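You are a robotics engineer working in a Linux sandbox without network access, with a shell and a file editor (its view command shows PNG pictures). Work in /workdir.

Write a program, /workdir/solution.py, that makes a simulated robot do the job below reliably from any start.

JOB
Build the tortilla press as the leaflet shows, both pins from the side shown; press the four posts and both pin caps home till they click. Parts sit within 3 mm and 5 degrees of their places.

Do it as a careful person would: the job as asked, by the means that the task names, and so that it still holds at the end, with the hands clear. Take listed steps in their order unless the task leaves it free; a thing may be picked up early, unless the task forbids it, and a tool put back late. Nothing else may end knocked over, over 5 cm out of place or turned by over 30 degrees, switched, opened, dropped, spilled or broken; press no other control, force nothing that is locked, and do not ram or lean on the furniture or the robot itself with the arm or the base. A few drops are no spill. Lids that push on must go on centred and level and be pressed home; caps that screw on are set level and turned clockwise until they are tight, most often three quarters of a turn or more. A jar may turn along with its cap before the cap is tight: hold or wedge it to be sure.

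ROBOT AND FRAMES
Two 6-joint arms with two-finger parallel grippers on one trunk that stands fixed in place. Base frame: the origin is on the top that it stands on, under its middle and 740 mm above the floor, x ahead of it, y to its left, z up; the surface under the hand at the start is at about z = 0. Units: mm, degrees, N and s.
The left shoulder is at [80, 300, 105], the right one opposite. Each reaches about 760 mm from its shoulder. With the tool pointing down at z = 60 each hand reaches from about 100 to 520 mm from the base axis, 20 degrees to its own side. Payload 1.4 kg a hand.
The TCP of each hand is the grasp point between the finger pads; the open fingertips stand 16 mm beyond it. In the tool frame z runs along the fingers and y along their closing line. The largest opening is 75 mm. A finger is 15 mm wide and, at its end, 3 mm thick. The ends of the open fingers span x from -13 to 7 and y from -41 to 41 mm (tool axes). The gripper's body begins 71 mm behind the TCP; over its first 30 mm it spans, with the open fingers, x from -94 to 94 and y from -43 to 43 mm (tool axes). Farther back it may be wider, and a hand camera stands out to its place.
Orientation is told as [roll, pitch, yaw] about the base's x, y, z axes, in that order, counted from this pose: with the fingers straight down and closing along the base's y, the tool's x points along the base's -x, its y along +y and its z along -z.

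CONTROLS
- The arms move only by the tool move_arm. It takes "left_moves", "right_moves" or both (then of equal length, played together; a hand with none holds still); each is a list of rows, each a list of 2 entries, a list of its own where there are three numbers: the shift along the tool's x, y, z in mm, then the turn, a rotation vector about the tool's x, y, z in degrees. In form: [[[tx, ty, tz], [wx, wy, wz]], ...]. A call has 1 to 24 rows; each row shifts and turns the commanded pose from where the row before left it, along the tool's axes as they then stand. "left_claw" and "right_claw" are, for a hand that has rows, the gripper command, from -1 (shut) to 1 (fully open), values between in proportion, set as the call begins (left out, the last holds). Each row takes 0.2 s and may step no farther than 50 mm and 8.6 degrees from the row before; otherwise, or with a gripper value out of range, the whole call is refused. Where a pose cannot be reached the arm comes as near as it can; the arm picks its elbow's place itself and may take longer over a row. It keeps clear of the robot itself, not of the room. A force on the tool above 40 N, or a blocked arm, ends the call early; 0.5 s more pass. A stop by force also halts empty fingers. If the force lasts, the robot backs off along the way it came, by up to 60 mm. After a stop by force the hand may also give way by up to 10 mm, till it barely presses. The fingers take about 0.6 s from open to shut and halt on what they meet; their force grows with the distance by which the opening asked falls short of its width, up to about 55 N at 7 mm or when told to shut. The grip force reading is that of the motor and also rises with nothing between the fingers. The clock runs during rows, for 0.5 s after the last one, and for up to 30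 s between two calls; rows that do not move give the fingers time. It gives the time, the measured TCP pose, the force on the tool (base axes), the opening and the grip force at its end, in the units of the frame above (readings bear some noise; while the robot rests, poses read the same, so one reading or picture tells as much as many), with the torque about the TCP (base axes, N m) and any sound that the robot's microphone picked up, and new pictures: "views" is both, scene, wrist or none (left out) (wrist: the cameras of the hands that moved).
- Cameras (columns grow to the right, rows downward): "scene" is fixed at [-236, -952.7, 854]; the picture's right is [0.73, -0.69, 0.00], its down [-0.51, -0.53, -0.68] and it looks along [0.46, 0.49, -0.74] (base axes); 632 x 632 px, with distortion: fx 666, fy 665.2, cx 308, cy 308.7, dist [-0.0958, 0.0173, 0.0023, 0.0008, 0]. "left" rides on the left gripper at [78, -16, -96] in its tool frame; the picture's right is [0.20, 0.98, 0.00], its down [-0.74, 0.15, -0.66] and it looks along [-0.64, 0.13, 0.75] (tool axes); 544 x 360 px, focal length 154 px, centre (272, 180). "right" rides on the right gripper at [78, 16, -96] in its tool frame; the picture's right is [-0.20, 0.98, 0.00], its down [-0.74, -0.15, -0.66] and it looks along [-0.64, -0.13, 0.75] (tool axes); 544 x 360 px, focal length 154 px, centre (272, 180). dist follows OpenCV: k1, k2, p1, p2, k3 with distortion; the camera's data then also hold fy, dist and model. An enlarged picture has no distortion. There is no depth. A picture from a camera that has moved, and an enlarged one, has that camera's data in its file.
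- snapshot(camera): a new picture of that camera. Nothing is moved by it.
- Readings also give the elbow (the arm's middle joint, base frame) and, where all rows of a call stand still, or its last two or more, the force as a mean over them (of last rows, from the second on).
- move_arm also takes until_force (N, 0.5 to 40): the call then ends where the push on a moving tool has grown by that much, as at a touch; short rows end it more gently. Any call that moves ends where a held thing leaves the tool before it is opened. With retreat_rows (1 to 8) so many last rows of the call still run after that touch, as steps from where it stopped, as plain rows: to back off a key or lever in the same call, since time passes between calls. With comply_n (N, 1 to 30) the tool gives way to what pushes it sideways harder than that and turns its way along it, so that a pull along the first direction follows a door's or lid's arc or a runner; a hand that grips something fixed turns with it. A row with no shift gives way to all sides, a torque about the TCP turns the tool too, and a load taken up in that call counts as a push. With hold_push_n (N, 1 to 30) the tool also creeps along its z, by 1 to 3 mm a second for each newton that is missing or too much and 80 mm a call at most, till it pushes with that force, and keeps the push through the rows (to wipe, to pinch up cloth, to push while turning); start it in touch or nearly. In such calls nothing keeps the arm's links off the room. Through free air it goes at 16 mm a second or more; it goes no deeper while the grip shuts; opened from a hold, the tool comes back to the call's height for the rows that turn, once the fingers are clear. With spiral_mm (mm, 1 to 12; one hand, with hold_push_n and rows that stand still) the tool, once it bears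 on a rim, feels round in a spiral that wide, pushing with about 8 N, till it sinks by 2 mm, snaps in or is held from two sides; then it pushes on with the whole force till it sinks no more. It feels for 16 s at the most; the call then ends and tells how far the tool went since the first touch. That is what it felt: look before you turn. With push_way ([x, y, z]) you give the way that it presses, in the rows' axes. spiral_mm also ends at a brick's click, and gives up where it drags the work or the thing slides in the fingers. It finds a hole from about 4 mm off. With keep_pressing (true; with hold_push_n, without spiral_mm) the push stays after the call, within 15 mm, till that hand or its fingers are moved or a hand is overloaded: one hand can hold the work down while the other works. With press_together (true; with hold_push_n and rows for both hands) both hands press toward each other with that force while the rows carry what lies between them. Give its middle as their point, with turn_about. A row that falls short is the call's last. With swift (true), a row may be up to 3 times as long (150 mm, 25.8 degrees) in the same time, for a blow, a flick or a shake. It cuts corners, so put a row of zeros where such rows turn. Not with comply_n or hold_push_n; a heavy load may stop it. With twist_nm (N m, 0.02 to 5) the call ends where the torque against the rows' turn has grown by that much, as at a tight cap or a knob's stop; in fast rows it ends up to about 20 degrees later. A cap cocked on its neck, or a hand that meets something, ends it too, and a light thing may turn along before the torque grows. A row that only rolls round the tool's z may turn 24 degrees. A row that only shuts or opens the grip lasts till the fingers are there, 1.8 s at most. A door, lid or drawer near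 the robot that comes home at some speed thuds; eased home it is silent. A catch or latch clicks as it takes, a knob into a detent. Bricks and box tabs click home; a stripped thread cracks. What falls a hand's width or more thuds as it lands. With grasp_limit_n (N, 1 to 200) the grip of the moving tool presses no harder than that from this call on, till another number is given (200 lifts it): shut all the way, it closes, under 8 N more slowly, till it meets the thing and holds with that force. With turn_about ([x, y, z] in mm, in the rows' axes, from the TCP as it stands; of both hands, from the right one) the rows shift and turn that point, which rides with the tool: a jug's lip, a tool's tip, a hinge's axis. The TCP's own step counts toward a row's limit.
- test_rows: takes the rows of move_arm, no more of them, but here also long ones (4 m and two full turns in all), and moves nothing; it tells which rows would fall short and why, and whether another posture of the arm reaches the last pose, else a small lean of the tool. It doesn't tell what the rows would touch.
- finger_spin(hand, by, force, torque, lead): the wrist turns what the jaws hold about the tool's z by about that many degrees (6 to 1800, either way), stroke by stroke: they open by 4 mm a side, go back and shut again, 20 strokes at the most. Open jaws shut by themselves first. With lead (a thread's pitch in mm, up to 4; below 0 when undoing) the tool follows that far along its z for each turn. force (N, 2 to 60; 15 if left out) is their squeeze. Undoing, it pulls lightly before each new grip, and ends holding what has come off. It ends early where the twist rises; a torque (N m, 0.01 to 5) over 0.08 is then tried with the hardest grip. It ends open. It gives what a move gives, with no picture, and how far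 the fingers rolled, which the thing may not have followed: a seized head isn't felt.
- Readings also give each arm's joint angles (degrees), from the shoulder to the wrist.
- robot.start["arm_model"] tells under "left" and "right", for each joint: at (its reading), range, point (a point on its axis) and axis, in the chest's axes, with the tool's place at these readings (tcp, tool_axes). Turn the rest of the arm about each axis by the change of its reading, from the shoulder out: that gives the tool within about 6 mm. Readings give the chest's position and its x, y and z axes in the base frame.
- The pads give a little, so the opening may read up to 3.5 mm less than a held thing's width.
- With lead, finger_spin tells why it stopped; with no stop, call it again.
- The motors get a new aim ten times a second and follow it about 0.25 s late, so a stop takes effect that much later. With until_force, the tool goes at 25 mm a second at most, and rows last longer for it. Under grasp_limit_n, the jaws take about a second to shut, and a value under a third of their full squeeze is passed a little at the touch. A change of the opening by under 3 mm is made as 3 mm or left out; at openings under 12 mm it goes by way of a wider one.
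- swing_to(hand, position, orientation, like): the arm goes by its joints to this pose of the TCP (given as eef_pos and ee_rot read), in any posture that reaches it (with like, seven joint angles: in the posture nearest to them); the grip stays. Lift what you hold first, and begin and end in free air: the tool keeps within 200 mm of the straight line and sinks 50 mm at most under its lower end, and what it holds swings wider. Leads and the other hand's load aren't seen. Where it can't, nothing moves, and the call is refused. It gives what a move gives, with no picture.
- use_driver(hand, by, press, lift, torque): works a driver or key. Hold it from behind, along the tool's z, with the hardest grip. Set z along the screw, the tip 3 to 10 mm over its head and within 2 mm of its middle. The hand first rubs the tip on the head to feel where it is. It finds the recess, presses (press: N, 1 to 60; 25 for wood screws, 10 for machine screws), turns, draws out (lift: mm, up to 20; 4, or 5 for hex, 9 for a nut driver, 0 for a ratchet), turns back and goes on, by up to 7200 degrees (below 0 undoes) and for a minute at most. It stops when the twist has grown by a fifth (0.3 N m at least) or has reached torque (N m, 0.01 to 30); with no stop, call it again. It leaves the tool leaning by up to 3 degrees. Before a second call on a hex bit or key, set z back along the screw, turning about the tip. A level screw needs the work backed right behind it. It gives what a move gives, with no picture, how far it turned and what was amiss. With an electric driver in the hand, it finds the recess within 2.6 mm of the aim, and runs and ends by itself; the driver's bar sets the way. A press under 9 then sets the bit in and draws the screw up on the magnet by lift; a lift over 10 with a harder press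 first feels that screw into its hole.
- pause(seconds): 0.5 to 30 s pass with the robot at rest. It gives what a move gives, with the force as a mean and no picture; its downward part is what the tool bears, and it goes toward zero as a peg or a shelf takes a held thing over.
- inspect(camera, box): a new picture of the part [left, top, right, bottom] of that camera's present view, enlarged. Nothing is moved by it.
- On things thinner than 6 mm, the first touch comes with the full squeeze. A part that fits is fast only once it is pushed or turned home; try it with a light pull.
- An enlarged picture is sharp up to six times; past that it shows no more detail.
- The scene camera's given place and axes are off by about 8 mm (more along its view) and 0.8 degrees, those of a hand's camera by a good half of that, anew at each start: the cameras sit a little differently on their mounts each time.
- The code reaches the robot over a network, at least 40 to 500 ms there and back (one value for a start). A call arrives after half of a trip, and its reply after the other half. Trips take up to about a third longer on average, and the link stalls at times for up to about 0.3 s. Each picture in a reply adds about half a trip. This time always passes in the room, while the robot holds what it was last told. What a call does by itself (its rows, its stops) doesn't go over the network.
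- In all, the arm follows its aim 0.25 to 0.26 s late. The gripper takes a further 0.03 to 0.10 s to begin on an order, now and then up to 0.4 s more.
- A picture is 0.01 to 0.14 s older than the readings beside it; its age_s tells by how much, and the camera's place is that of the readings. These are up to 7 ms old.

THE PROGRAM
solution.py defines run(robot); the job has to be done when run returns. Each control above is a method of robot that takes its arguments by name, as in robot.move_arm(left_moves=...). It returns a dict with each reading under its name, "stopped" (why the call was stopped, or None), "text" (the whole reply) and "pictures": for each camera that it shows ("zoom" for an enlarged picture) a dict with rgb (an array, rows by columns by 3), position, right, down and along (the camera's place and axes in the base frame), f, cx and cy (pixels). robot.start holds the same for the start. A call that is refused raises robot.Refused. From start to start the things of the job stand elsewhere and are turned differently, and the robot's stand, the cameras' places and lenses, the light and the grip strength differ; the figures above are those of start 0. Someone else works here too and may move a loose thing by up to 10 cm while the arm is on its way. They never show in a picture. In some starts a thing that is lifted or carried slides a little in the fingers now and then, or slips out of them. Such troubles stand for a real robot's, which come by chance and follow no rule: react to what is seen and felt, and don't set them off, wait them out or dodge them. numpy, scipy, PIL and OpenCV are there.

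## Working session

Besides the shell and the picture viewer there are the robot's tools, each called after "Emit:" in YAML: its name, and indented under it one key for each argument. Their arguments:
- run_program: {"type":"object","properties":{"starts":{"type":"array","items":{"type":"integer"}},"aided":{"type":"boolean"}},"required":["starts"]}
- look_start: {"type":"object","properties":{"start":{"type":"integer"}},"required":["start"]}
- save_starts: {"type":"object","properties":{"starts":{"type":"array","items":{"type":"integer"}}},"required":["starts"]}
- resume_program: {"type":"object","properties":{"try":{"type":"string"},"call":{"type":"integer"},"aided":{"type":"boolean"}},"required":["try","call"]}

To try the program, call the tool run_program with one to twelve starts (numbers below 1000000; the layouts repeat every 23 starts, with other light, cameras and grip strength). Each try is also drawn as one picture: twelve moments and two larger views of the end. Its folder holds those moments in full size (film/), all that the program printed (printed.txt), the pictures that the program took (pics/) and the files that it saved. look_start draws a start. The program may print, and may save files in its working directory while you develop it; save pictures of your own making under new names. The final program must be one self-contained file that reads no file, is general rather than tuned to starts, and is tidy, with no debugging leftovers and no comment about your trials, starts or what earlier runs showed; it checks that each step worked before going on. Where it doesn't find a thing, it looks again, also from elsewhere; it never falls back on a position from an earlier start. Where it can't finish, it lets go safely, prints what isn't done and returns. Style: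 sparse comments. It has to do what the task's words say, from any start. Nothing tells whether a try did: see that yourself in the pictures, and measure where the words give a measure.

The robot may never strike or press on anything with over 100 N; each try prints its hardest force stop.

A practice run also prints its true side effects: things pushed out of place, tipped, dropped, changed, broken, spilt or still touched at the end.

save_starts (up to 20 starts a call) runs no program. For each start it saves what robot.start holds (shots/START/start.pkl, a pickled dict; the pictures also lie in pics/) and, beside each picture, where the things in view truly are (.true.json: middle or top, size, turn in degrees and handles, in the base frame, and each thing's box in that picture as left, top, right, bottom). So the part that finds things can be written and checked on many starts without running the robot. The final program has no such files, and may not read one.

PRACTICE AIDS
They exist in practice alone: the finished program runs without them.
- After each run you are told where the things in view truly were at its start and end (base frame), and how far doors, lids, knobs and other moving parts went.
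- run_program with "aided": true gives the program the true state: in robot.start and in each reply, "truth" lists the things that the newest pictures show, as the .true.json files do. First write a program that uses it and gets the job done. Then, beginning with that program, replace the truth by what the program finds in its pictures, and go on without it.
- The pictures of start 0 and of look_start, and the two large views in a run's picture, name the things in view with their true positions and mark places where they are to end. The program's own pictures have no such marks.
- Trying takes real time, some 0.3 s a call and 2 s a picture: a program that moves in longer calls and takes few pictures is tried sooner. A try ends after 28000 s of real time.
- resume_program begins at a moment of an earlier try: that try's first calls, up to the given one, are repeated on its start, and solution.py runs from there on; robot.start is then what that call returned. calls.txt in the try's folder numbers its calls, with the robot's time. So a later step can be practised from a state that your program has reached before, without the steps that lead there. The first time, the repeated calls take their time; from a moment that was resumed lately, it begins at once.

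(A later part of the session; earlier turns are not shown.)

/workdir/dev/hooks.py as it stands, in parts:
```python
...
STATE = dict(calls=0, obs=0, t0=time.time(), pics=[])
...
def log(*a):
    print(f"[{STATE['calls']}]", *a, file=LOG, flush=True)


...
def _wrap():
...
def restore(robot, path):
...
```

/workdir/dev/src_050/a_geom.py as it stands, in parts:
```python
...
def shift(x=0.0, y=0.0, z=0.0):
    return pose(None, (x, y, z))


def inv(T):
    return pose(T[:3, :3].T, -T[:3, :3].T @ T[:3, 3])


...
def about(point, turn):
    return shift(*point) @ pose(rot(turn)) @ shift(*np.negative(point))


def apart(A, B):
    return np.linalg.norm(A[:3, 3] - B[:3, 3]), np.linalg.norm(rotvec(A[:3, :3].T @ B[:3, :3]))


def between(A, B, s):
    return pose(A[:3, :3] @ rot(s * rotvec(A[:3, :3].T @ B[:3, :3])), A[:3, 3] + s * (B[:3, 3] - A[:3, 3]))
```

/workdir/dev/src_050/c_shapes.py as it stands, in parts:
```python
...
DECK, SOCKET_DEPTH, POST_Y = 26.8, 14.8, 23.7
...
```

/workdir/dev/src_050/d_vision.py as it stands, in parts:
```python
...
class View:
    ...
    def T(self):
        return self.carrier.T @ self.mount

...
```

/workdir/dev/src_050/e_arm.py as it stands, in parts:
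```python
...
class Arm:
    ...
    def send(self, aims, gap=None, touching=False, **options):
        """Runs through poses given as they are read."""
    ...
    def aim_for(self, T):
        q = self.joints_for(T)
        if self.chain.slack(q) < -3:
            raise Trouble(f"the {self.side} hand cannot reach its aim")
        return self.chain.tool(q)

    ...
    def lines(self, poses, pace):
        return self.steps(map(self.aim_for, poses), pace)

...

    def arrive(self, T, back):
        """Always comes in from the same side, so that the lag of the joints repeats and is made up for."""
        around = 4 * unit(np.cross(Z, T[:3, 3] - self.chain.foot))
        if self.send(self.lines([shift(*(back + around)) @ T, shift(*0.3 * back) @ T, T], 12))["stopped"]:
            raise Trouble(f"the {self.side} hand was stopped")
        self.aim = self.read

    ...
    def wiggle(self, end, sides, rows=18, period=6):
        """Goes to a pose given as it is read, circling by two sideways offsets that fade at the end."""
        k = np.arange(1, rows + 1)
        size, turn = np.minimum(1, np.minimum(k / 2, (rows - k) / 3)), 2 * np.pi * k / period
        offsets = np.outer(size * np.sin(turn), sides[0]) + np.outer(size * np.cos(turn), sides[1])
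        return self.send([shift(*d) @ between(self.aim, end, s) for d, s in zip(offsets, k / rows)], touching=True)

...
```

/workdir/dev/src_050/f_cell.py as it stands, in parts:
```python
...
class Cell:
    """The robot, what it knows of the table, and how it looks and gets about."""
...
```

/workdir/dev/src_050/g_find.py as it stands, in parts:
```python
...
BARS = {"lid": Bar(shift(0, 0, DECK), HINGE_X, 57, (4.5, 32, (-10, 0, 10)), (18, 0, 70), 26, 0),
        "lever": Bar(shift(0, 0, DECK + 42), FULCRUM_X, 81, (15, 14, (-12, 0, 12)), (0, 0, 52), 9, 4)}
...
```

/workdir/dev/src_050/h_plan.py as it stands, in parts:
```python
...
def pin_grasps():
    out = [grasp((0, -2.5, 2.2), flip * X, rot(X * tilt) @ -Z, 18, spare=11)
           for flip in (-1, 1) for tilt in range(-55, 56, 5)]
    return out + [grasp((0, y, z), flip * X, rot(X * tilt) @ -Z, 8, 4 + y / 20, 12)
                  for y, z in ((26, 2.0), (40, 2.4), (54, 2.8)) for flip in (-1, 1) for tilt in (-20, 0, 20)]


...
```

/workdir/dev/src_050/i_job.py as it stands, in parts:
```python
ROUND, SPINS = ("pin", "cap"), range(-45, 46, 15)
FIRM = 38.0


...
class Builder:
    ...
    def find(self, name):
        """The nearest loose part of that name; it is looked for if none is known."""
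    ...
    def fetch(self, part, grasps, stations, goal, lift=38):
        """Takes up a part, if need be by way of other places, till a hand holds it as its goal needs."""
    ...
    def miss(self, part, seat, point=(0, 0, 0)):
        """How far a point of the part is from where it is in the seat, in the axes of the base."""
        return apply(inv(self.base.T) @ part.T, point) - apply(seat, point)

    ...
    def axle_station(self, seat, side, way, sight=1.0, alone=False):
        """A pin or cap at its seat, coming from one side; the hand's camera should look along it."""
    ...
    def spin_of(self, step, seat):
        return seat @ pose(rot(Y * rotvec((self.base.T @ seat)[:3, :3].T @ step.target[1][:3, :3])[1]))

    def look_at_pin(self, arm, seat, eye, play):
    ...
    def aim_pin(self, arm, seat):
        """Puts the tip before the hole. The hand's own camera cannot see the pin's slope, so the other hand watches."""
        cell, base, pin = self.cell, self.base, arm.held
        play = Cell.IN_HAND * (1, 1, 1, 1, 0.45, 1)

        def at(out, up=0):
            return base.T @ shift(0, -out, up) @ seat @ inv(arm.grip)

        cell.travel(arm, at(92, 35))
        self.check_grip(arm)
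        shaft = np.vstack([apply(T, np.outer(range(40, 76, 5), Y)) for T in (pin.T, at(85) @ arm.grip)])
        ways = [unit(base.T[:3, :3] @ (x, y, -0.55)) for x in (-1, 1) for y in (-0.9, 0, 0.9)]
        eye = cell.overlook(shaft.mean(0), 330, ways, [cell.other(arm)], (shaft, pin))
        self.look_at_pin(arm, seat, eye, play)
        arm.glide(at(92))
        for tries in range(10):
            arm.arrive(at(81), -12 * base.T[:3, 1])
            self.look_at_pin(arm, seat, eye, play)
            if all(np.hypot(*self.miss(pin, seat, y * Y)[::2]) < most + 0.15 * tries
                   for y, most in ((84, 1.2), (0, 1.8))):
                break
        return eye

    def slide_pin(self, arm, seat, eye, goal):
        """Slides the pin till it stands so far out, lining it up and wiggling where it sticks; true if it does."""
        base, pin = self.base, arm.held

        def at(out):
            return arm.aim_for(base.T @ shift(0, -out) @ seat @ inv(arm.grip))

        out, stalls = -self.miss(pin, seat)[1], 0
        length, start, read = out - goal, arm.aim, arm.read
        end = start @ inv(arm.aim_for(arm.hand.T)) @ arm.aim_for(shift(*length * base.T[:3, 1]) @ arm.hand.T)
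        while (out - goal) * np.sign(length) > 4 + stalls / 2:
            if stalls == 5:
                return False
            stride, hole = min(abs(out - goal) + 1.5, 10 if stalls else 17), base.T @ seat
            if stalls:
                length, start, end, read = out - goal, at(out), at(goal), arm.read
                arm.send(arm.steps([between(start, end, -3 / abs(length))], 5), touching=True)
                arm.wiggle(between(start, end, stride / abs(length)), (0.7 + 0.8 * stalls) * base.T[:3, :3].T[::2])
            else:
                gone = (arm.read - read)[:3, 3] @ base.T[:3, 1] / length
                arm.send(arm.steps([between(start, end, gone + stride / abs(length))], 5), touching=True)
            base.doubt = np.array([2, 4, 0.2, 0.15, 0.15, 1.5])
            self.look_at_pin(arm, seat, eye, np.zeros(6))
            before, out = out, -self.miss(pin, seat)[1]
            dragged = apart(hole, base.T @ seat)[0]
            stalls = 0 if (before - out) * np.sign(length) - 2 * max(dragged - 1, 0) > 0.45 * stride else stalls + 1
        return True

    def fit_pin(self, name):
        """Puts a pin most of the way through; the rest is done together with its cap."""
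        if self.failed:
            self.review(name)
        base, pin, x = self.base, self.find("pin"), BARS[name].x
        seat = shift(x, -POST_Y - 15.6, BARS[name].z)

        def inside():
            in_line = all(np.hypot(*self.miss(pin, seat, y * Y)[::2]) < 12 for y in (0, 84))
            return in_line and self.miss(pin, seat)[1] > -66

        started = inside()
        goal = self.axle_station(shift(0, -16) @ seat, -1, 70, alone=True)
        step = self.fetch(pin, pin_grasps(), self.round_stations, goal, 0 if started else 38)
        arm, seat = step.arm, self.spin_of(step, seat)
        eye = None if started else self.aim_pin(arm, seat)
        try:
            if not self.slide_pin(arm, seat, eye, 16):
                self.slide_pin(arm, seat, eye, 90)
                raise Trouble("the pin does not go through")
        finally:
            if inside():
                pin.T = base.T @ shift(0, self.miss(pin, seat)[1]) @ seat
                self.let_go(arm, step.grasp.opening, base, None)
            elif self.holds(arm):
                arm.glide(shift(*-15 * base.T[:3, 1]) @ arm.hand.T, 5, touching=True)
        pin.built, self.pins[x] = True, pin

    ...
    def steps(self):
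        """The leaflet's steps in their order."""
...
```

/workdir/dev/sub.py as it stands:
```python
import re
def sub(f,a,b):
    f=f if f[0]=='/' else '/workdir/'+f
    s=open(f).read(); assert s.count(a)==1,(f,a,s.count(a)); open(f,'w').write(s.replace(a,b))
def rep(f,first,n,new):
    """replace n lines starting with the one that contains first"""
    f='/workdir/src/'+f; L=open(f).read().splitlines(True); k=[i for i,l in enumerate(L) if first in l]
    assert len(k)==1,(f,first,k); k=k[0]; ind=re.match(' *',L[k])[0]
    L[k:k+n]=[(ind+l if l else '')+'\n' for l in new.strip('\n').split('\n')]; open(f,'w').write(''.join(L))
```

```bash
cd /workdir; python3 - <<'E'
exec(open('/workdir/dev/sub.py').read())
s=open('src/i_job.py').read()
a=s.index('    def slide_pin('); b=s.index('    def fit_pin(')
new='''    def slide_pin(self, arm, seat, eye, goal):
        """Slides the pin till it stands so far out, lining it up and wiggling where it sticks; true if it does."""
        base, pin, origin = self.base, arm.held, self.base.T @ seat

        def at(out):
            lead = np.sign(length) * (LEAD + 0.6 * min(stalls, 3))
            return arm.aim_for(base.T @ shift(0, -out) @ tip_up(seat, lead) @ inv(arm.grip))

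        out = -self.miss(pin, seat)[1]
        length, start, read, stalls = out - goal, arm.aim, arm.read, int(out < 74)
        end = start @ inv(arm.aim_for(arm.hand.T)) @ arm.aim_for(shift(*length * base.T[:3, 1]) @ arm.hand.T)
        while (out - goal) * np.sign(length) > 4 + stalls / 2:
            stride, hole = min(abs(out - goal) + 1.5, 10 if stalls else 17), base.T @ seat
            if stalls == 5 or apart(origin, hole)[0] > 12:
                return False
            if stalls and out < 66:
                aside = self.miss(pin, seat, (out + 15.6) * Y) * (1, 0, 1)
                pin.T = shift(*base.T[:3, :3] @ -aside) @ pin.T
                arm.grip = inv(arm.hand.T) @ pin.T
            if stalls:
                length, start, end, read = out - goal, at(out), at(goal), arm.read
                arm.send(arm.steps([between(start, end, -3 / abs(length))], 5), touching=True)
                arm.wiggle(between(start, end, stride / abs(length)), (0.7 + 0.8 * stalls) * base.T[:3, :3].T[::2])
            else:
                gone = (arm.read - read)[:3, 3] @ base.T[:3, 1] / length
                arm.send(arm.steps([between(start, end, gone + stride / abs(length))], 5), touching=True)
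            base.doubt = np.array([2, 4, 0.2, 0.15, 0.15, 1.5])
            self.look_at_pin(arm, seat, eye, np.zeros(6))
            before, out = out, -self.miss(pin, seat)[1]
            dragged = apart(hole, base.T @ seat)[0]
            stalls = 0 if (before - out) * np.sign(length) - 2 * max(dragged - 1, 0) > 0.45 * stride else stalls + 1
        return True

'''
open('src/i_job.py','w').write(s[:a]+new+s[b:])
sub('src/i_job.py','''FIRM = 38.0
''','''FIRM, LEAD = 38.0, 1.1


def tip_up(seat, angle):
    """Pushing a pin tilts the soft wrist and dips the tip, which jams it; a tip that is led high frees itself."""
    return about(seat[:3, 3], angle * X) @ seat
''')
sub('src/i_job.py','self.aim_pin(arm, seat)\n','self.aim_pin(arm, tip_up(seat, LEAD))\n')
E
cat > dev/u21_t.py <<'E'
def run(robot):
    _wrap()
    b, name = restore(robot, '@CP@')
    base, pin, x = b.base, b.find("pin"), BARS[name].x
    seat = shift(x, -POST_Y - 15.6, BARS[name].z)
    goal = b.axle_station(shift(0, -16) @ seat, -1, 70, alone=True)
    step = b.fetch(pin, pin_grasps(), b.round_stations, goal, 38)
    arm, plain = step.arm, b.spin_of(step, seat)
    eye = b.aim_pin(arm, plain)
    play = Cell.IN_HAND * (1, 1, 1, 1, 0.45, 1)
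    for bias, up, side in ((1.6, 0, 0), (-1.5, 0, 0), (1.6, -2, 0), (1.6, 2, 0), (1.6, 0, 2), (-1.5, 2, 0), (1.6, 0, -2), (-1.5, 0, 0), (1.6, 0, 0), (-3, 0, 0), (1.6, 1.5, 1.5), (1.6, 0, 0)):
        seat = shift(side, 0, up) @ tip_up(plain, np.degrees(bias / 84))
        for tries in range(10):
            arm.arrive(base.T @ shift(0, -81) @ seat @ inv(arm.grip), -12 * base.T[:3, 1])
            b.look_at_pin(arm, seat, eye, play)
            if all(np.hypot(*b.miss(pin, seat, y * Y)[::2]) < most + 0.15 * tries for y, most in ((84, 1.2), (0, 1.8))): break
        tip, was, n = b.miss(pin, plain, 84 * Y), base.T, STATE['obs']
        pin.T = base.T @ tip_up(plain, LEAD) @ inv(seat) @ inv(base.T) @ pin.T
        arm.grip = inv(arm.hand.T) @ pin.T
        ok = b.slide_pin(arm, plain, eye, 16)
        print(f'bias {bias} {up} {side} tip {tip[0]:.1f} {tip[2]:.1f} ok {ok} strokes {STATE["obs"] - n} drag {apart(was @ plain, base.T @ plain)[0]:.1f}', end=' '); log('CYCLE', bias, up, side)
        was, n = base.T, STATE['obs']
        ok = b.slide_pin(arm, plain, eye, 92)
        print('| back', ok, STATE["obs"] - n, f'{apart(was @ plain, base.T @ plain)[0]:.1f}'); log('BACK')
        if not ok: break
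E
sed "s#@CP@#050_start180/cp_0310_fit_pin.pkl#" dev/u21_t.py > dev/u21.py; sh dev/b.sh u21
```

```text
(no output)
```

Emit:
resume_program:
  try: "050_start180"
  call: 310

```text
start 180: the program ran to its end; ended at 618 s after 114 calls; force stops 0; side effects: tp pin1 is still touched; picture: runs/052_start180/film.png
truly, at the start (base frame, mm): press base middle [340.0, -30.0, 14.0], turned -90.0 degrees; press lid middle [222.0, 167.0, 21.0], turned -96.0 degrees; press lever middle [451.0, 214.0, 25.0], turned 8.0 degrees; hinge pin middle [201.0, -354.0, 22.0], turned 6.0 degrees; hinge pin middle [256.0, -349.0, 22.0], turned 6.0 degrees; short post middle [410.0, -176.0, 8.0], turned -43.0 degrees; short post middle [340.0, -224.0, 8.0], turned 89.0 degrees; tall post middle [445.0, -346.0, 8.0], turned 1.0 degrees; tall post middle [138.0, -69.0, 8.0], turned 78.0 degrees; pin cap middle [304.0, -305.0, 17.0], turned -174.0 degrees; pin cap middle [310.0, -365.0, 17.0], turned -174.0 degrees; cactus jelly jar middle [320.0, 395.0, 41.0], turned -90.0 degrees; pin board middle [255.0, -345.0, 11.0], turned -84.0 degrees; post rack middle [255.0, -195.0, 10.0], turned -90.0 degrees; cactus jelly jar middle [210.0, 395.0, 41.0], turned -90.0 degrees; gift crate middle [347.0, 565.0, 20.0], turned -90.0 degrees
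truly, at the end (base frame, mm): press base middle [340.0, -30.0, 14.0], turned -90.0 degrees; press lid middle [352.0, -32.0, 49.0], turned -90.0 degrees; press lever middle [451.0, 214.0, 25.0], turned 8.0 degrees; hinge pin middle [441.0, -64.0, 56.0], turned -80.0 degrees; short post middle [440.0, -7.0, 42.0], turned 90.0 degrees; short post middle [440.0, -54.0, 42.0], turned 90.0 degrees; tall post middle [236.0, -54.0, 54.0], turned -90.0 degrees; tall post middle [236.0, -6.0, 54.0], turned -90.0 degrees; pin cap middle [309.0, -304.0, 17.0], turned 6.0 degrees; tortilla press leaflet middle [604.0, -60.0, 133.0], turned -90.0 degrees; post rack middle [255.0, -195.0, 10.0], turned -90.0 degrees; pin board middle [256.0, -344.0, 11.0], turned -84.0 degrees; cactus jelly jar middle [320.0, 395.0, 41.0], turned -90.0 degrees; cactus jelly jar middle [210.0, 395.0, 41.0], turned -90.0 degrees
bias 1.6 0 0 tip -0.6 2.8 ok True strokes 5 drag 0.4 | back False 9 4.8
```

```bash
cd /workdir; grep -E "^\[[0-9]+\]   pin|CYCLE|BACK" runs/052_start180/log.txt | cut -c1-170; awk '/CYCLE/{f=1} f' runs/052_start180/log.txt | grep " mv " | cut -c1-120
```

```text
[328]   pin [ -0.5 -91.5  35.4] [ -0.9 -91.5  34.4] [-3.  -2.  -2.5] [345.06 -22.42]
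[332]   pin [  1.8 -80.5  -3. ] [  2.2 -80.5  -3.9] [-4.8 -2.4 -1.5] [344.69 -22.5 ]
[335]   pin [  0.8 -79.1  -2.2] [  2.  -79.1  -3.9] [-3.5 -1.9 -1.9] [344.63 -22.63]
[338]   pin [ -0.6 -79.2  -0.4] [ -0.5 -79.3  -1.8] [-3.2 -2.2 -1.4] [344.66 -22.46]
[341]   pin [ -1.6 -83.3  -0.7] [ -1.4 -83.3  -1.5] [-4.1 -2.4 -1.5] [344.63 -22.34]
[344]   pin [  2.2 -80.1   1.3] [  2.1 -80.1   1.3] [-6.2 -3.2 -1.7] [344.41 -22.4 ]
[347]   pin [ -0.6 -80.2  -1.1] [ -0.1 -80.2  -2.3] [-3.8 -2.7 -2. ] [344.76 -22.36]
[350]   pin [  1.7 -77.7  -3. ] [  2.8 -77.7  -4.3] [-6.2 -3.3 -2.2] [344.8  -22.04]
[353]   pin [  0.5 -78.9  -2.1] [  1.4 -78.9  -3.5] [-4.3 -3.3 -1.5] [344.94 -22.13]
[356]   pin [ -0.8 -81.6  -1.5] [ -0.5 -81.6  -2.3] [-3.2 -2.5 -1.3] [344.91 -21.96]
[359]   pin [  0.1 -84.3   3.9] [ -0.9 -84.3   4.5] [ 3.  -0.3  0.3] [345.13 -21.19]
[362]   pin [ -0.8 -79.2  -1.7] [ -0.4 -79.1  -3.7] [-3.9 -2.3 -2. ] [345.06 -21.56]
[365]   pin [  1.  -83.3   2. ] [  0.5 -83.4   3.2] [-4.4 -2.4 -1.8] [344.94 -21.42]
[368]   pin [ -0.2 -78.1  -2.1] [  1.1 -78.1  -4.5] [-4.6 -1.8 -1.6] [344.9  -21.55]
[371]   pin [ -3.1 -91.7   9.8] [ -6.8 -92.3  18.4] [-3.1 -2.2 -1.6] [344.77 -20.63]
[374]   pin [ -0.5 -79.6   0.6] [ -0.6 -79.6   1.2] [-3.4 -2.4 -1.9] [344.76 -20.9 ]
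[377]   pin [  0.1 -66.8   0.3] [  0.4 -66.8   0.6] [-4.9 -2.1 -2.1] [344.61 -19.94]
[380]   pin [  0.6 -53.1   0.2] [  0.7 -53.1   1.1] [-5.  -3.9 -2.5] [344.34 -19.89]
[383]   pin [  0.7 -38.6   0.1] [  0.8 -38.6   1.3] [-4.1 -3.7 -2.6] [344.33 -20.3 ]
[386]   pin [ -0.2 -23.3   0.3] [  0.3 -23.3   1.3] [-1.9 -1.7 -1. ] [344.52 -20.75]
[389]   pin [  0.1 -16.5   0. ] [  0.6 -16.5   1. ] [-5.2 -3.3 -1.8] [344.32 -21.04]
[389] CYCLE 1.6 0 0
[393]   pin [  0.5 -18.2  -0.4] [  0.6 -18.2  -2.1] [1.1 3.9 3.7] [345.18 -23.05]
[397]   pin [  0.1 -22.6   0.5] [  0.4 -22.6  -1.6] [0.  5.5 7.2] [345.62 -23.03]
[401]   pin [ -0.  -23.1   0.9] [ -0.2 -23.1  -1. ] [-2.4  5.2  6.7] [345.91 -23.71]
[405]   pin [  0.1 -27.7  -0. ] [  0.6 -27.8  -2.6] [-4.1  1.6  2.9] [345.97 -23.51]
[408]   pin [  0.4 -28.6  -0.5] [ -0.  -28.6  -0.3] [0.4 8.5 5.8] [346.41 -24.21]
[412]   pin [  0.1 -29.   -0.2] [ -0.1 -29.    0.3] [1.  8.3 5.8] [346.28 -24.46]
[416]   pin [  0.2 -29.3  -0.4] [  0.  -29.3  -0.7] [1.3 8.2 6.7] [346.43 -24.63]
[420]   pin [  0.4 -29.8   0.1] [ -0.3 -29.8  -0.8] [-6.6  3.4  4.3] [346.52 -24.56]
[424]   pin [  0.3 -33.    0.3] [ -0.  -33.   -1.2] [-5.7  2.3  3.8] [346.44 -24.75]
[424] BACK
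[390]    mv r 2 t 559.6 [438.5, -92.7, 64.6] F [-4.8, -3.8, 1.5] gap 16.8   
[391]    mv r 18 t 564.0 [439.9, -98.1, 63.0] F [1.1, 3.9, 3.7] gap 16.8   
[394]    mv r 4 t 566.7 [438.9, -95.6, 63.5] F [-5.9, -3.4, 2.0] gap 16.8   
[395]    mv r 18 t 571.0 [440.4, -102.5, 62.7] F [0.0, 5.5, 7.2] gap 16.8   
[398]    mv r 4 t 573.7 [439.2, -100.3, 63.4] F [-5.1, -3.5, 4.6] gap 16.8   
[399]    mv r 18 t 578.1 [440.8, -103.8, 62.3] F [-2.4, 5.2, 6.7] gap 16.8   
[402]    mv r 4 t 580.7 [439.5, -101.3, 63.1] F [-4.6, -2.5, 4.6] gap 16.8   
[403]    mv r 18 t 585.1 [440.9, -107.6, 61.5] F [-4.1, 1.6, 2.9] gap 16.8   
[406]    mv r 4 t 587.9 [441.5, -109.9, 60.9] F [0.4, 8.5, 5.8] gap 16.8   
[409]    mv r 6 t 591.0 [439.8, -107.1, 62.1] F [-2.8, -1.3, 4.9] gap 16.8   
[410]    mv r 18 t 595.4 [441.1, -110.3, 60.7] F [1.0, 8.3, 5.8] gap 16.8   
[413]    mv r 5 t 598.3 [439.6, -107.3, 61.9] F [-5.1, -3.4, 4.5] gap 16.8   
[414]    mv r 18 t 602.8 [441.3, -110.7, 60.4] F [1.3, 8.2, 6.7] gap 16.8   
[417]    mv r 5 t 605.7 [439.9, -108.1, 61.7] F [-5.0, -3.9, 4.2] gap 16.8   
[418]    mv r 18 t 610.0 [441.6, -111.0, 60.2] F [-6.6, 3.4, 4.3] gap 16.8   
[421]    mv r 5 t 613.0 [440.6, -109.1, 61.5] F [-5.2, -2.7, 5.1] gap 16.8   
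[422]    mv r 18 t 617.4 [441.4, -114.0, 60.1] F [-5.7, 2.3, 3.8] gap 16.8   
```

```bash
cd /workdir; python3 - <<'E'
exec(open('/workdir/dev/sub.py').read())
sub('src/i_job.py','''            if stalls and out < 66:
                aside = self.miss(pin, seat, (out + 15.6) * Y) * (1, 0, 1)
                pin.T = shift(*base.T[:3, :3] @ -aside) @ pin.T
                arm.grip = inv(arm.hand.T) @ pin.T
''','')
sub('src/i_job.py','''        def at(out):
            lead = np.sign(length) * (LEAD + 0.6 * min(stalls, 3))
            return arm.aim_for(base.T @ shift(0, -out) @ tip_up(seat, lead) @ inv(arm.grip))

        out = -self.miss(pin, seat)[1]
        length, start, read, stalls = out - goal, arm.aim, arm.read, int(out < 74)
''','''        def at(place):
            lead = LEAD * (length > 0) + 0.5 * stalls * (length > 0 and out > 64)
            return arm.aim_for(base.T @ shift(0, -place) @ tip_up(seat, lead) @ inv(arm.grip))

        out, stalls = -self.miss(pin, seat)[1], 0
        length, start, read = out - goal, arm.aim, arm.read
''')
sub('src/i_job.py','''            arm.arrive(at(81), -12 * base.T[:3, 1])
            self.look_at_pin(arm, seat, eye, play)
            if all(np.hypot(*self.miss(pin, seat, y * Y)[::2]) < most + 0.15 * tries
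                   for y, most in ((84, 1.2), (0, 1.8))):
                break
''','''            arm.arrive(at(81), -12 * base.T[:3, 1], -3 * base.T[:3, 0])
            self.look_at_pin(arm, seat, eye, play)
            head, tip = (self.miss(pin, seat, y * Y)[::2] for y in (0, 84))
            if max(np.hypot(*head) - 0.6, np.hypot(*tip * (1, 0.5 if tip[1] > 0 else 0.9))) < 1.2 + 0.12 * tries:
                break
''')
sub('src/e_arm.py','''    def arrive(self, T, back):''','''    def arrive(self, T, back, turn=0 * Z):''')
sub('src/e_arm.py','''        if self.send(self.lines([shift(*(back + around)) @ T, shift(*0.3 * back) @ T, T], 12))["stopped"]:
''','''        first = shift(*(back + around)) @ about(T[:3, 3], turn) @ T
        if self.send(self.lines([first, shift(*0.3 * back) @ T, T], 12))["stopped"]:
''')
sub('dev/u21_t.py','''-12 * base.T[:3, 1])''','''-12 * base.T[:3, 1], -3 * base.T[:3, 0])''')
sub('dev/u21_t.py','''        tip, was, n =''','''        print('aims', tries + 1, end=' ')
        tip, was, n =''')
sub('dev/u21_t.py','b.aim_pin(arm, plain)','b.aim_pin(arm, tip_up(plain, LEAD))')
E
sed "s#@CP@#050_start180/cp_0310_fit_pin.pkl#" dev/u21_t.py > dev/u21.py; sh dev/b.sh u21
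```

```text
(no output)
```

Emit:
resume_program:
  try: "050_start180"
  call: 310

```text
start 180: the program ran to its end; ended at 979 s after 469 calls; force stops 0; side effects: tp pin1 is still touched; picture: runs/053_start180/film.png
truly, at the start (base frame, mm): press base middle [340.0, -30.0, 14.0], turned -90.0 degrees; press lid middle [222.0, 167.0, 21.0], turned -96.0 degrees; press lever middle [451.0, 214.0, 25.0], turned 8.0 degrees; hinge pin middle [201.0, -354.0, 22.0], turned 6.0 degrees; hinge pin middle [256.0, -349.0, 22.0], turned 6.0 degrees; short post middle [410.0, -176.0, 8.0], turned -43.0 degrees; short post middle [340.0, -224.0, 8.0], turned 89.0 degrees; tall post middle [445.0, -346.0, 8.0], turned 1.0 degrees; tall post middle [138.0, -69.0, 8.0], turned 78.0 degrees; pin cap middle [304.0, -305.0, 17.0], turned -174.0 degrees; pin cap middle [310.0, -365.0, 17.0], turned -174.0 degrees; cactus jelly jar middle [320.0, 395.0, 41.0], turned -90.0 degrees; pin board middle [255.0, -345.0, 11.0], turned -84.0 degrees; post rack middle [255.0, -195.0, 10.0], turned -90.0 degrees; cactus jelly jar middle [210.0, 395.0, 41.0], turned -90.0 degrees; gift crate middle [347.0, 565.0, 20.0], turned -90.0 degrees
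truly, at the end (base frame, mm): press base middle [340.0, -25.0, 14.0], turned -88.0 degrees; press lid middle [352.0, -26.0, 48.0], turned -88.0 degrees; press lever middle [451.0, 214.0, 25.0], turned 8.0 degrees; hinge pin middle [201.0, -354.0, 22.0], turned 6.0 degrees; hinge pin middle [441.0, -77.0, 60.0], turned 73.0 degrees; short post middle [439.0, 2.0, 42.0], turned 92.0 degrees; short post middle [441.0, -46.0, 44.0], turned 92.0 degrees; tall post middle [237.0, -52.0, 54.0], turned -88.0 degrees; tall post middle [235.0, -5.0, 54.0], turned -88.0 degrees; pin cap middle [305.0, -305.0, 17.0], turned -174.0 degrees; tortilla press leaflet middle [604.0, -60.0, 133.0], turned -90.0 degrees; post rack middle [255.0, -195.0, 10.0], turned -90.0 degrees; pin board middle [255.0, -345.0, 11.0], turned -84.0 degrees; cactus jelly jar middle [320.0, 395.0, 41.0], turned -90.0 degrees; cactus jelly jar middle [210.0, 395.0, 41.0], turned -90.0 degrees
aims 10 bias 1.6 0 0 tip 1.5 -2.7 ok False strokes 5 drag 4.7 | back True 3 2.7
aims 4 bias -1.5 0 0 tip 1.3 -0.9 ok True strokes 4 drag 0.2 | back True 6 1.6
aims 2 bias 1.6 -2 0 tip 0.9 -0.7 ok True strokes 4 drag 1.0 | back True 10 1.9
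aims 2 bias 1.6 2 0 tip 0.5 3.8 ok True strokes 8 drag 0.9 | back True 6 1.5
aims 3 bias 1.6 0 2 tip 2.1 1.2 ok True strokes 5 drag 0.4 | back True 6 1.6
aims 2 bias -1.5 2 0 tip 0.1 0.7 ok True strokes 5 drag 0.9 | back True 6 2.0
aims 2 bias 1.6 0 -2 tip -2.3 1.8 ok True strokes 6 drag 1.1 | back True 6 1.9
aims 1 bias -1.5 0 0 tip -1.1 -1.6 ok True strokes 4 drag 0.4 | back True 6 1.1
aims 2 bias 1.6 0 0 tip 0.6 1.5 ok True strokes 4 drag 0.9 | back True 6 1.3
aims 2 bias -3 0 0 tip 0.4 -2.8 ok False strokes 5 drag 13.1 | back False 4 12.0
```

```bash
cd /workdir; grep -E "^\[[0-9]+\]   pin|CYCLE|BACK" runs/053_start180/log.txt | cut -c1-170 > /tmp/p.txt; head -32 /tmp/p.txt; echo; tail -14 /tmp/p.txt; grep -E " mv r| obs " runs/053_start180/log.txt | sed -n '8,34p' | cut -c1-150
```

```text
[328]   pin [ -1.3 -94.8  34.8] [ -1.  -94.8  31.5] [-3.5 -2.  -0.8] [345.09 -22.36]
[332]   pin [  0.4 -81.7  -2.8] [  1.  -81.7  -5. ] [-2.9 -2.4 -0.9] [344.72 -22.36]
[335]   pin [  0.6 -79.3  -2.7] [  0.5 -79.2  -4.4] [-1.7 -1.1 -1.3] [344.7  -22.52]
[338]   pin [  0.  -81.8   3.5] [  0.1 -81.8   2.1] [-3.1 -2.8 -1.4] [344.72 -22.23]
[341]   pin [  1.  -78.4  -2.8] [  2.6 -78.4  -5.9] [-4.7 -3.2 -1.1] [344.16 -23.15]
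[344]   pin [ -0.7 -81.3  -1.6] [ -0.4 -81.3  -3.3] [-1.4 -0.6 -1.6] [344.65 -22.68]
[347]   pin [  0.8 -83.3   2.2] [  0.9 -83.3   0.8] [-2.5 -1.6 -1.9] [344.65 -22.2 ]
[350]   pin [ -0.5 -79.1  -1.7] [  0.4 -79.1  -3.7] [-1.5 -1.3 -1.6] [344.72 -22.24]
[353]   pin [  1.6 -82.3   3. ] [  1.1 -82.3   4. ] [-6.4 -2.6 -2.2] [344.38 -22.14]
[356]   pin [ -0.5 -79.   -1.5] [  0.5 -79.   -4.3] [-4.2 -2.4 -1.3] [344.75 -22.41]
[359]   pin [ -0.9 -82.2  -1.8] [ -0.1 -82.2  -3.7] [-0.9 -1.2 -1.5] [344.78 -22.07]
[362]   pin [  0.2 -78.3  -2.2] [  1.9 -78.3  -4.9] [-4.  -1.  -0.6] [344.97 -22.14]
[365]   pin [  0.5 -79.7  -2.4] [  1.6 -79.7  -4.8] [ 2.8  0.2 -0.1] [344.71 -22.2 ]
[368]   pin [ -1.6 -92.    8.2] [ -6.8 -93.4  21.3] [ 3.  -0.1 -0.4] [344.65 -20.92]
[371]   pin [  0.4 -79.3   2.2] [ -0.1 -79.3   2.4] [-2.3 -0.9  0.7] [344.6  -20.94]
[374]   pin [ -1.  -80.9  -1.8] [  0.3 -80.9  -4. ] [-1.1 -0.5 -0.7] [344.8  -21.24]
[377]   pin [  0.6 -78.3  -2.5] [  1.5 -78.3  -4.3] [-4.3 -2.7 -1.4] [344.71 -21.51]
[380]   pin [  0.7 -74.   -1.1] [  2.5 -74.1  -4.4] [-0.6 -4.8  0.7] [343.96 -19.32]
[384]   pin [ -1.6 -73.7   0.1] [ -0.9 -73.7  -0.8] [-3.5 -5.7 -1. ] [343.82 -19.43]
[388]   pin [ -2.7 -73.8  -1.1] [ -1.1 -73.8  -1.2] [-4.3 -6.  -3. ] [344.05 -19.04]
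[392]   pin [ -2.7 -73.9  -1.4] [ -1.4 -73.9  -0.8] [-4.1 -5.4 -2.6] [344.27 -18.3 ]
[396]   pin [ -1.4 -73.6  -1.3] [ -0.2 -73.6  -0.4] [-3.2 -4.7 -3. ] [344.06 -18.11]
[396] CYCLE 1.6 0 0
[399]   pin [ -1.4 -78.1  -2.4] [ -1.2 -78.2   1.3] [ 3.7  1.4 -1. ] [345.21 -19.79]
[403]   pin [ -1.3 -86.8  -1.5] [ -0.5 -86.8  -1.8] [ 2.8  0.8 -1.4] [345.74 -20.09]
[406]   pin [ -2.2 -91.7  -1.5] [ -1.3 -91.7  -2. ] [4.2 2.2 0.8] [345.87 -19.91]
[406] BACK
[409]   pin [ -0.  -81.2  -1.4] [  1.  -81.3  -2.3] [ 1.8  0.6 -0.2] [345.44 -19.75]
[412]   pin [ -0.3 -79.2  -2.9] [  0.9 -79.3  -3.3] [-2.1 -1.2 -1.2] [345.47 -19.85]
[415]   pin [ -1.  -86.9   5.6] [ -4.4 -87.1  11.5] [-1.6 -0.9 -1.1] [345.42 -19.02]
[418]   pin [  1.4 -80.2   1. ] [  1.3 -80.2   0.6] [2.8 2.1 0.2] [345.23 -18.89]
[421]   pin [  1.7 -62.9  -1.7] [  1.2 -62.9   0. ] [-2.6 -1.  -1.2] [345.15 -19.13]

[741] BACK
[744]   pin [ -0.4 -80.8  -3. ] [  0.4 -80.8  -2.1] [-3.8 -1.9 -1.4] [345.59 -20.14]
[747]   pin [  0.1 -81.9   1.1] [  0.4 -82.    0.2] [ 0.1  0.3 -1.7] [345.36 -20.01]
[750]   pin [  0.4 -64.2  -2. ] [  0.4 -64.2  -0.4] [-4.4 -2.7 -2.1] [345.49 -19.64]
[753]   pin [  0.6 -45.8  -2.6] [  0.5 -45.8  -0.6] [-4.  -3.6 -2.3] [345.42 -19.58]
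[756]   pin [  0.1 -39.8  -2.8] [  1.4 -39.8  -4. ] [-4.3 -6.1 -2.5] [344.86 -17.9 ]
[760]   pin [ -0.7 -38.4  -2.6] [  1.1 -38.4  -1.8] [-2.8 -4.3 -8.2] [345.32 -15.67]
[764]   pin [ -1.1 -38.2  -2.7] [  1.7 -38.3  -2.1] [-3.9 -4.1 -8.1] [345.81 -12.49]
[764] CYCLE -3 0 0
[767]   pin [ -0.1 -41.1  -3.1] [  0.6 -41.1  -0.6] [ 5.4  4.5 -1.5] [346.57 -16.49]
[771]   pin [  1.8 -43.7  -2.4] [  0.3 -43.7  -1. ] [ 5.6  3.9 -1.8] [345.87 -18.39]
[775]   pin [  0.5 -48.6  -1.5] [  0.1 -48.6  -0.2] [-2.   0.  -4.8] [345.36 -19.15]
[779]   pin [  0.8 -52.   -1.9] [  0. -52.  -0.] [-3.2  1.5 -5.4] [345.31 -19.64]
[779] BACK
[323]    mv r 11 t 486.9 [436.0, -170.7, 97.8] F [-5.5, -2.4, -2.8] gap 16.8   
[328] obs rw ['1.73 0.86 0.90 pin'] base: [ 0.1  1.8  0.2  0.3 -0.1  0.4] pin: [ 0.1 -0.8  0.5 -2.  -0.1  0.1]
[329]    mv r 4 t 494.1 [436.9, -168.7, 62.7] F [3.6, 2.3, 0.2] gap 16.8   
[330]    mv r 5 t 495.9 [437.2, -159.0, 62.8] F [-2.9, -2.4, -0.9] gap 16.8   
[332] obs rw ['1.79 0.90 0.93 base'] base: [-0.8 -0.   1.1 -0.  -0.   0.1] pin: [ 0.1  1.1 -1.3 -1.4 -0.  -0.4]
[333]    mv r 5 t 498.8 [436.8, -158.4, 64.7] F [-1.7, -1.1, -1.3] gap 16.8   
[335] obs rw ['1.71 0.83 0.83 pin'] base: [-0.1 -0.6  0.4 -0.   0.  -0.1] pin: [ 0.1  0.9 -1.6 -1.1 -0.   0.2]
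[336]    mv r 6 t 502.0 [436.1, -159.7, 68.9] F [-3.1, -2.8, -1.4] gap 16.8   
[338] obs rw ['1.73 0.83 0.87 pin'] base: [-0.   0.7 -0.4  0.1  0.1 -0.1] pin: [ 0.1 -1.   1.3 -0.7 -0.   0.1]
[339]    mv r 5 t 505.0 [436.2, -159.2, 64.5] F [-4.7, -3.2, -1.1] gap 16.8   
[341] obs rw ['1.70 0.87 0.87 base'] base: [-1.  -1.8  0.2 -0.2  0.   0.2] pin: [ 0.1  1.5 -1.5 -2.4 -0.1 -0.3]
[342]    mv r 6 t 508.1 [435.0, -162.5, 66.3] F [-1.4, -0.6, -1.6] gap 16.8   
[344] obs rw ['1.71 0.86 0.86 pin'] base: [ 0.8  0.5  0.3 -0.  -0.  -0.1] pin: [ 0.1  0.6 -0.5 -1.2 -0.1 -0.4]
[345]    mv r 5 t 511.0 [436.0, -162.9, 68.0] F [-2.5, -1.6, -1.9] gap 16.8   
[347] obs rw ['1.71 0.85 0.88 base'] base: [-0.2  0.8 -0.3  0.1  0.1 -0.3] pin: [-0.  -1.4  1.2 -0.8  0.   0.1]
[348]    mv r 5 t 513.9 [434.7, -159.8, 65.3] F [-1.5, -1.3, -1.6] gap 16.8   
[350] obs rw ['1.68 0.83 0.87 pin'] base: [ 0.1 -0.1  0.2 -0.1 -0.   0.1] pin: [ 0.1  0.9 -0.9 -1.7 -0.1 -0.3]
[351]    mv r 6 t 517.0 [436.2, -161.8, 67.6] F [-6.4, -2.6, -2.2] gap 16.8   
[353] obs rw ['1.68 0.82 0.90 base'] base: [-1.   0.1 -0.6  0.   0.2 -0.1] pin: [-0.1 -1.4  1.2  0.7  0.1 -0.1]
[354]    mv r 5 t 519.9 [434.8, -160.4, 65.7] F [-4.2, -2.4, -1.3] gap 16.8   
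[356] obs rw ['1.57 0.78 0.80 pin'] base: [ 0.6 -0.6  0.2 -0.1 -0.1  0.2] pin: [ 0.1  1.8 -1.8 -1.9 -0.1 -0.4]
[357]    mv r 6 t 523.0 [434.4, -163.4, 65.4] F [-0.9, -1.2, -1.5] gap 16.8   
[359] obs rw ['1.58 0.76 0.79 pin', '1.55 0.74 0.74 pin', '1.50 0.73 0.73 pin'] base: [ 0.1  0.6  0.2  0.1 -0.   0. ] pin: [ 0.2  0.2 -0.2 -1.4 -0.1 -
[360]    mv r 5 t 526.4 [435.6, -161.8, 67.5] F [-4.0, -1.0, -0.6] gap 16.8   
[362] obs rw ['1.41 0.62 0.62 pin', '1.39 0.64 0.64 pin', '1.38 0.65 0.65 pin'] base: [-0.1 -0.3  0.2 -0.1  0.1  0.2] pin: [ 0.1  2.1 -2.5 -1.9 -0.2 -
[363]    mv r 6 t 530.1 [435.1, -165.4, 68.7] F [2.8, 0.2, -0.1] gap 16.8   
[365] obs rw ['1.40 0.60 0.60 pin', '1.39 0.74 0.82 pin', '1.37 0.76 0.80 pin'] base: [-0.5 -0.2  0.  -0.  -0.  -0. ] pin: [ 0.2  1.8 -1.7 -1.6 -0.2 -
```

```bash
cd /workdir; python3 - <<'E'
import cv2,numpy as np
rows=[]
for c in (332,344,356,365,368):
    a,b=[cv2.imread(f'runs/053_start180/obs/o{c:04d}_{i}.jpg') for i in (0,1)]
    im=np.hstack([cv2.resize(a,(680,450)),cv2.resize(b,(680,450))]); cv2.putText(im,str(c),(5,20),0,.7,(0,255,255),2); rows.append(im)
cv2.imwrite('dev/o.jpg',np.vstack([rows[0],rows[2],rows[4]]),[1,90])
E
```

```text
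(no output)
```

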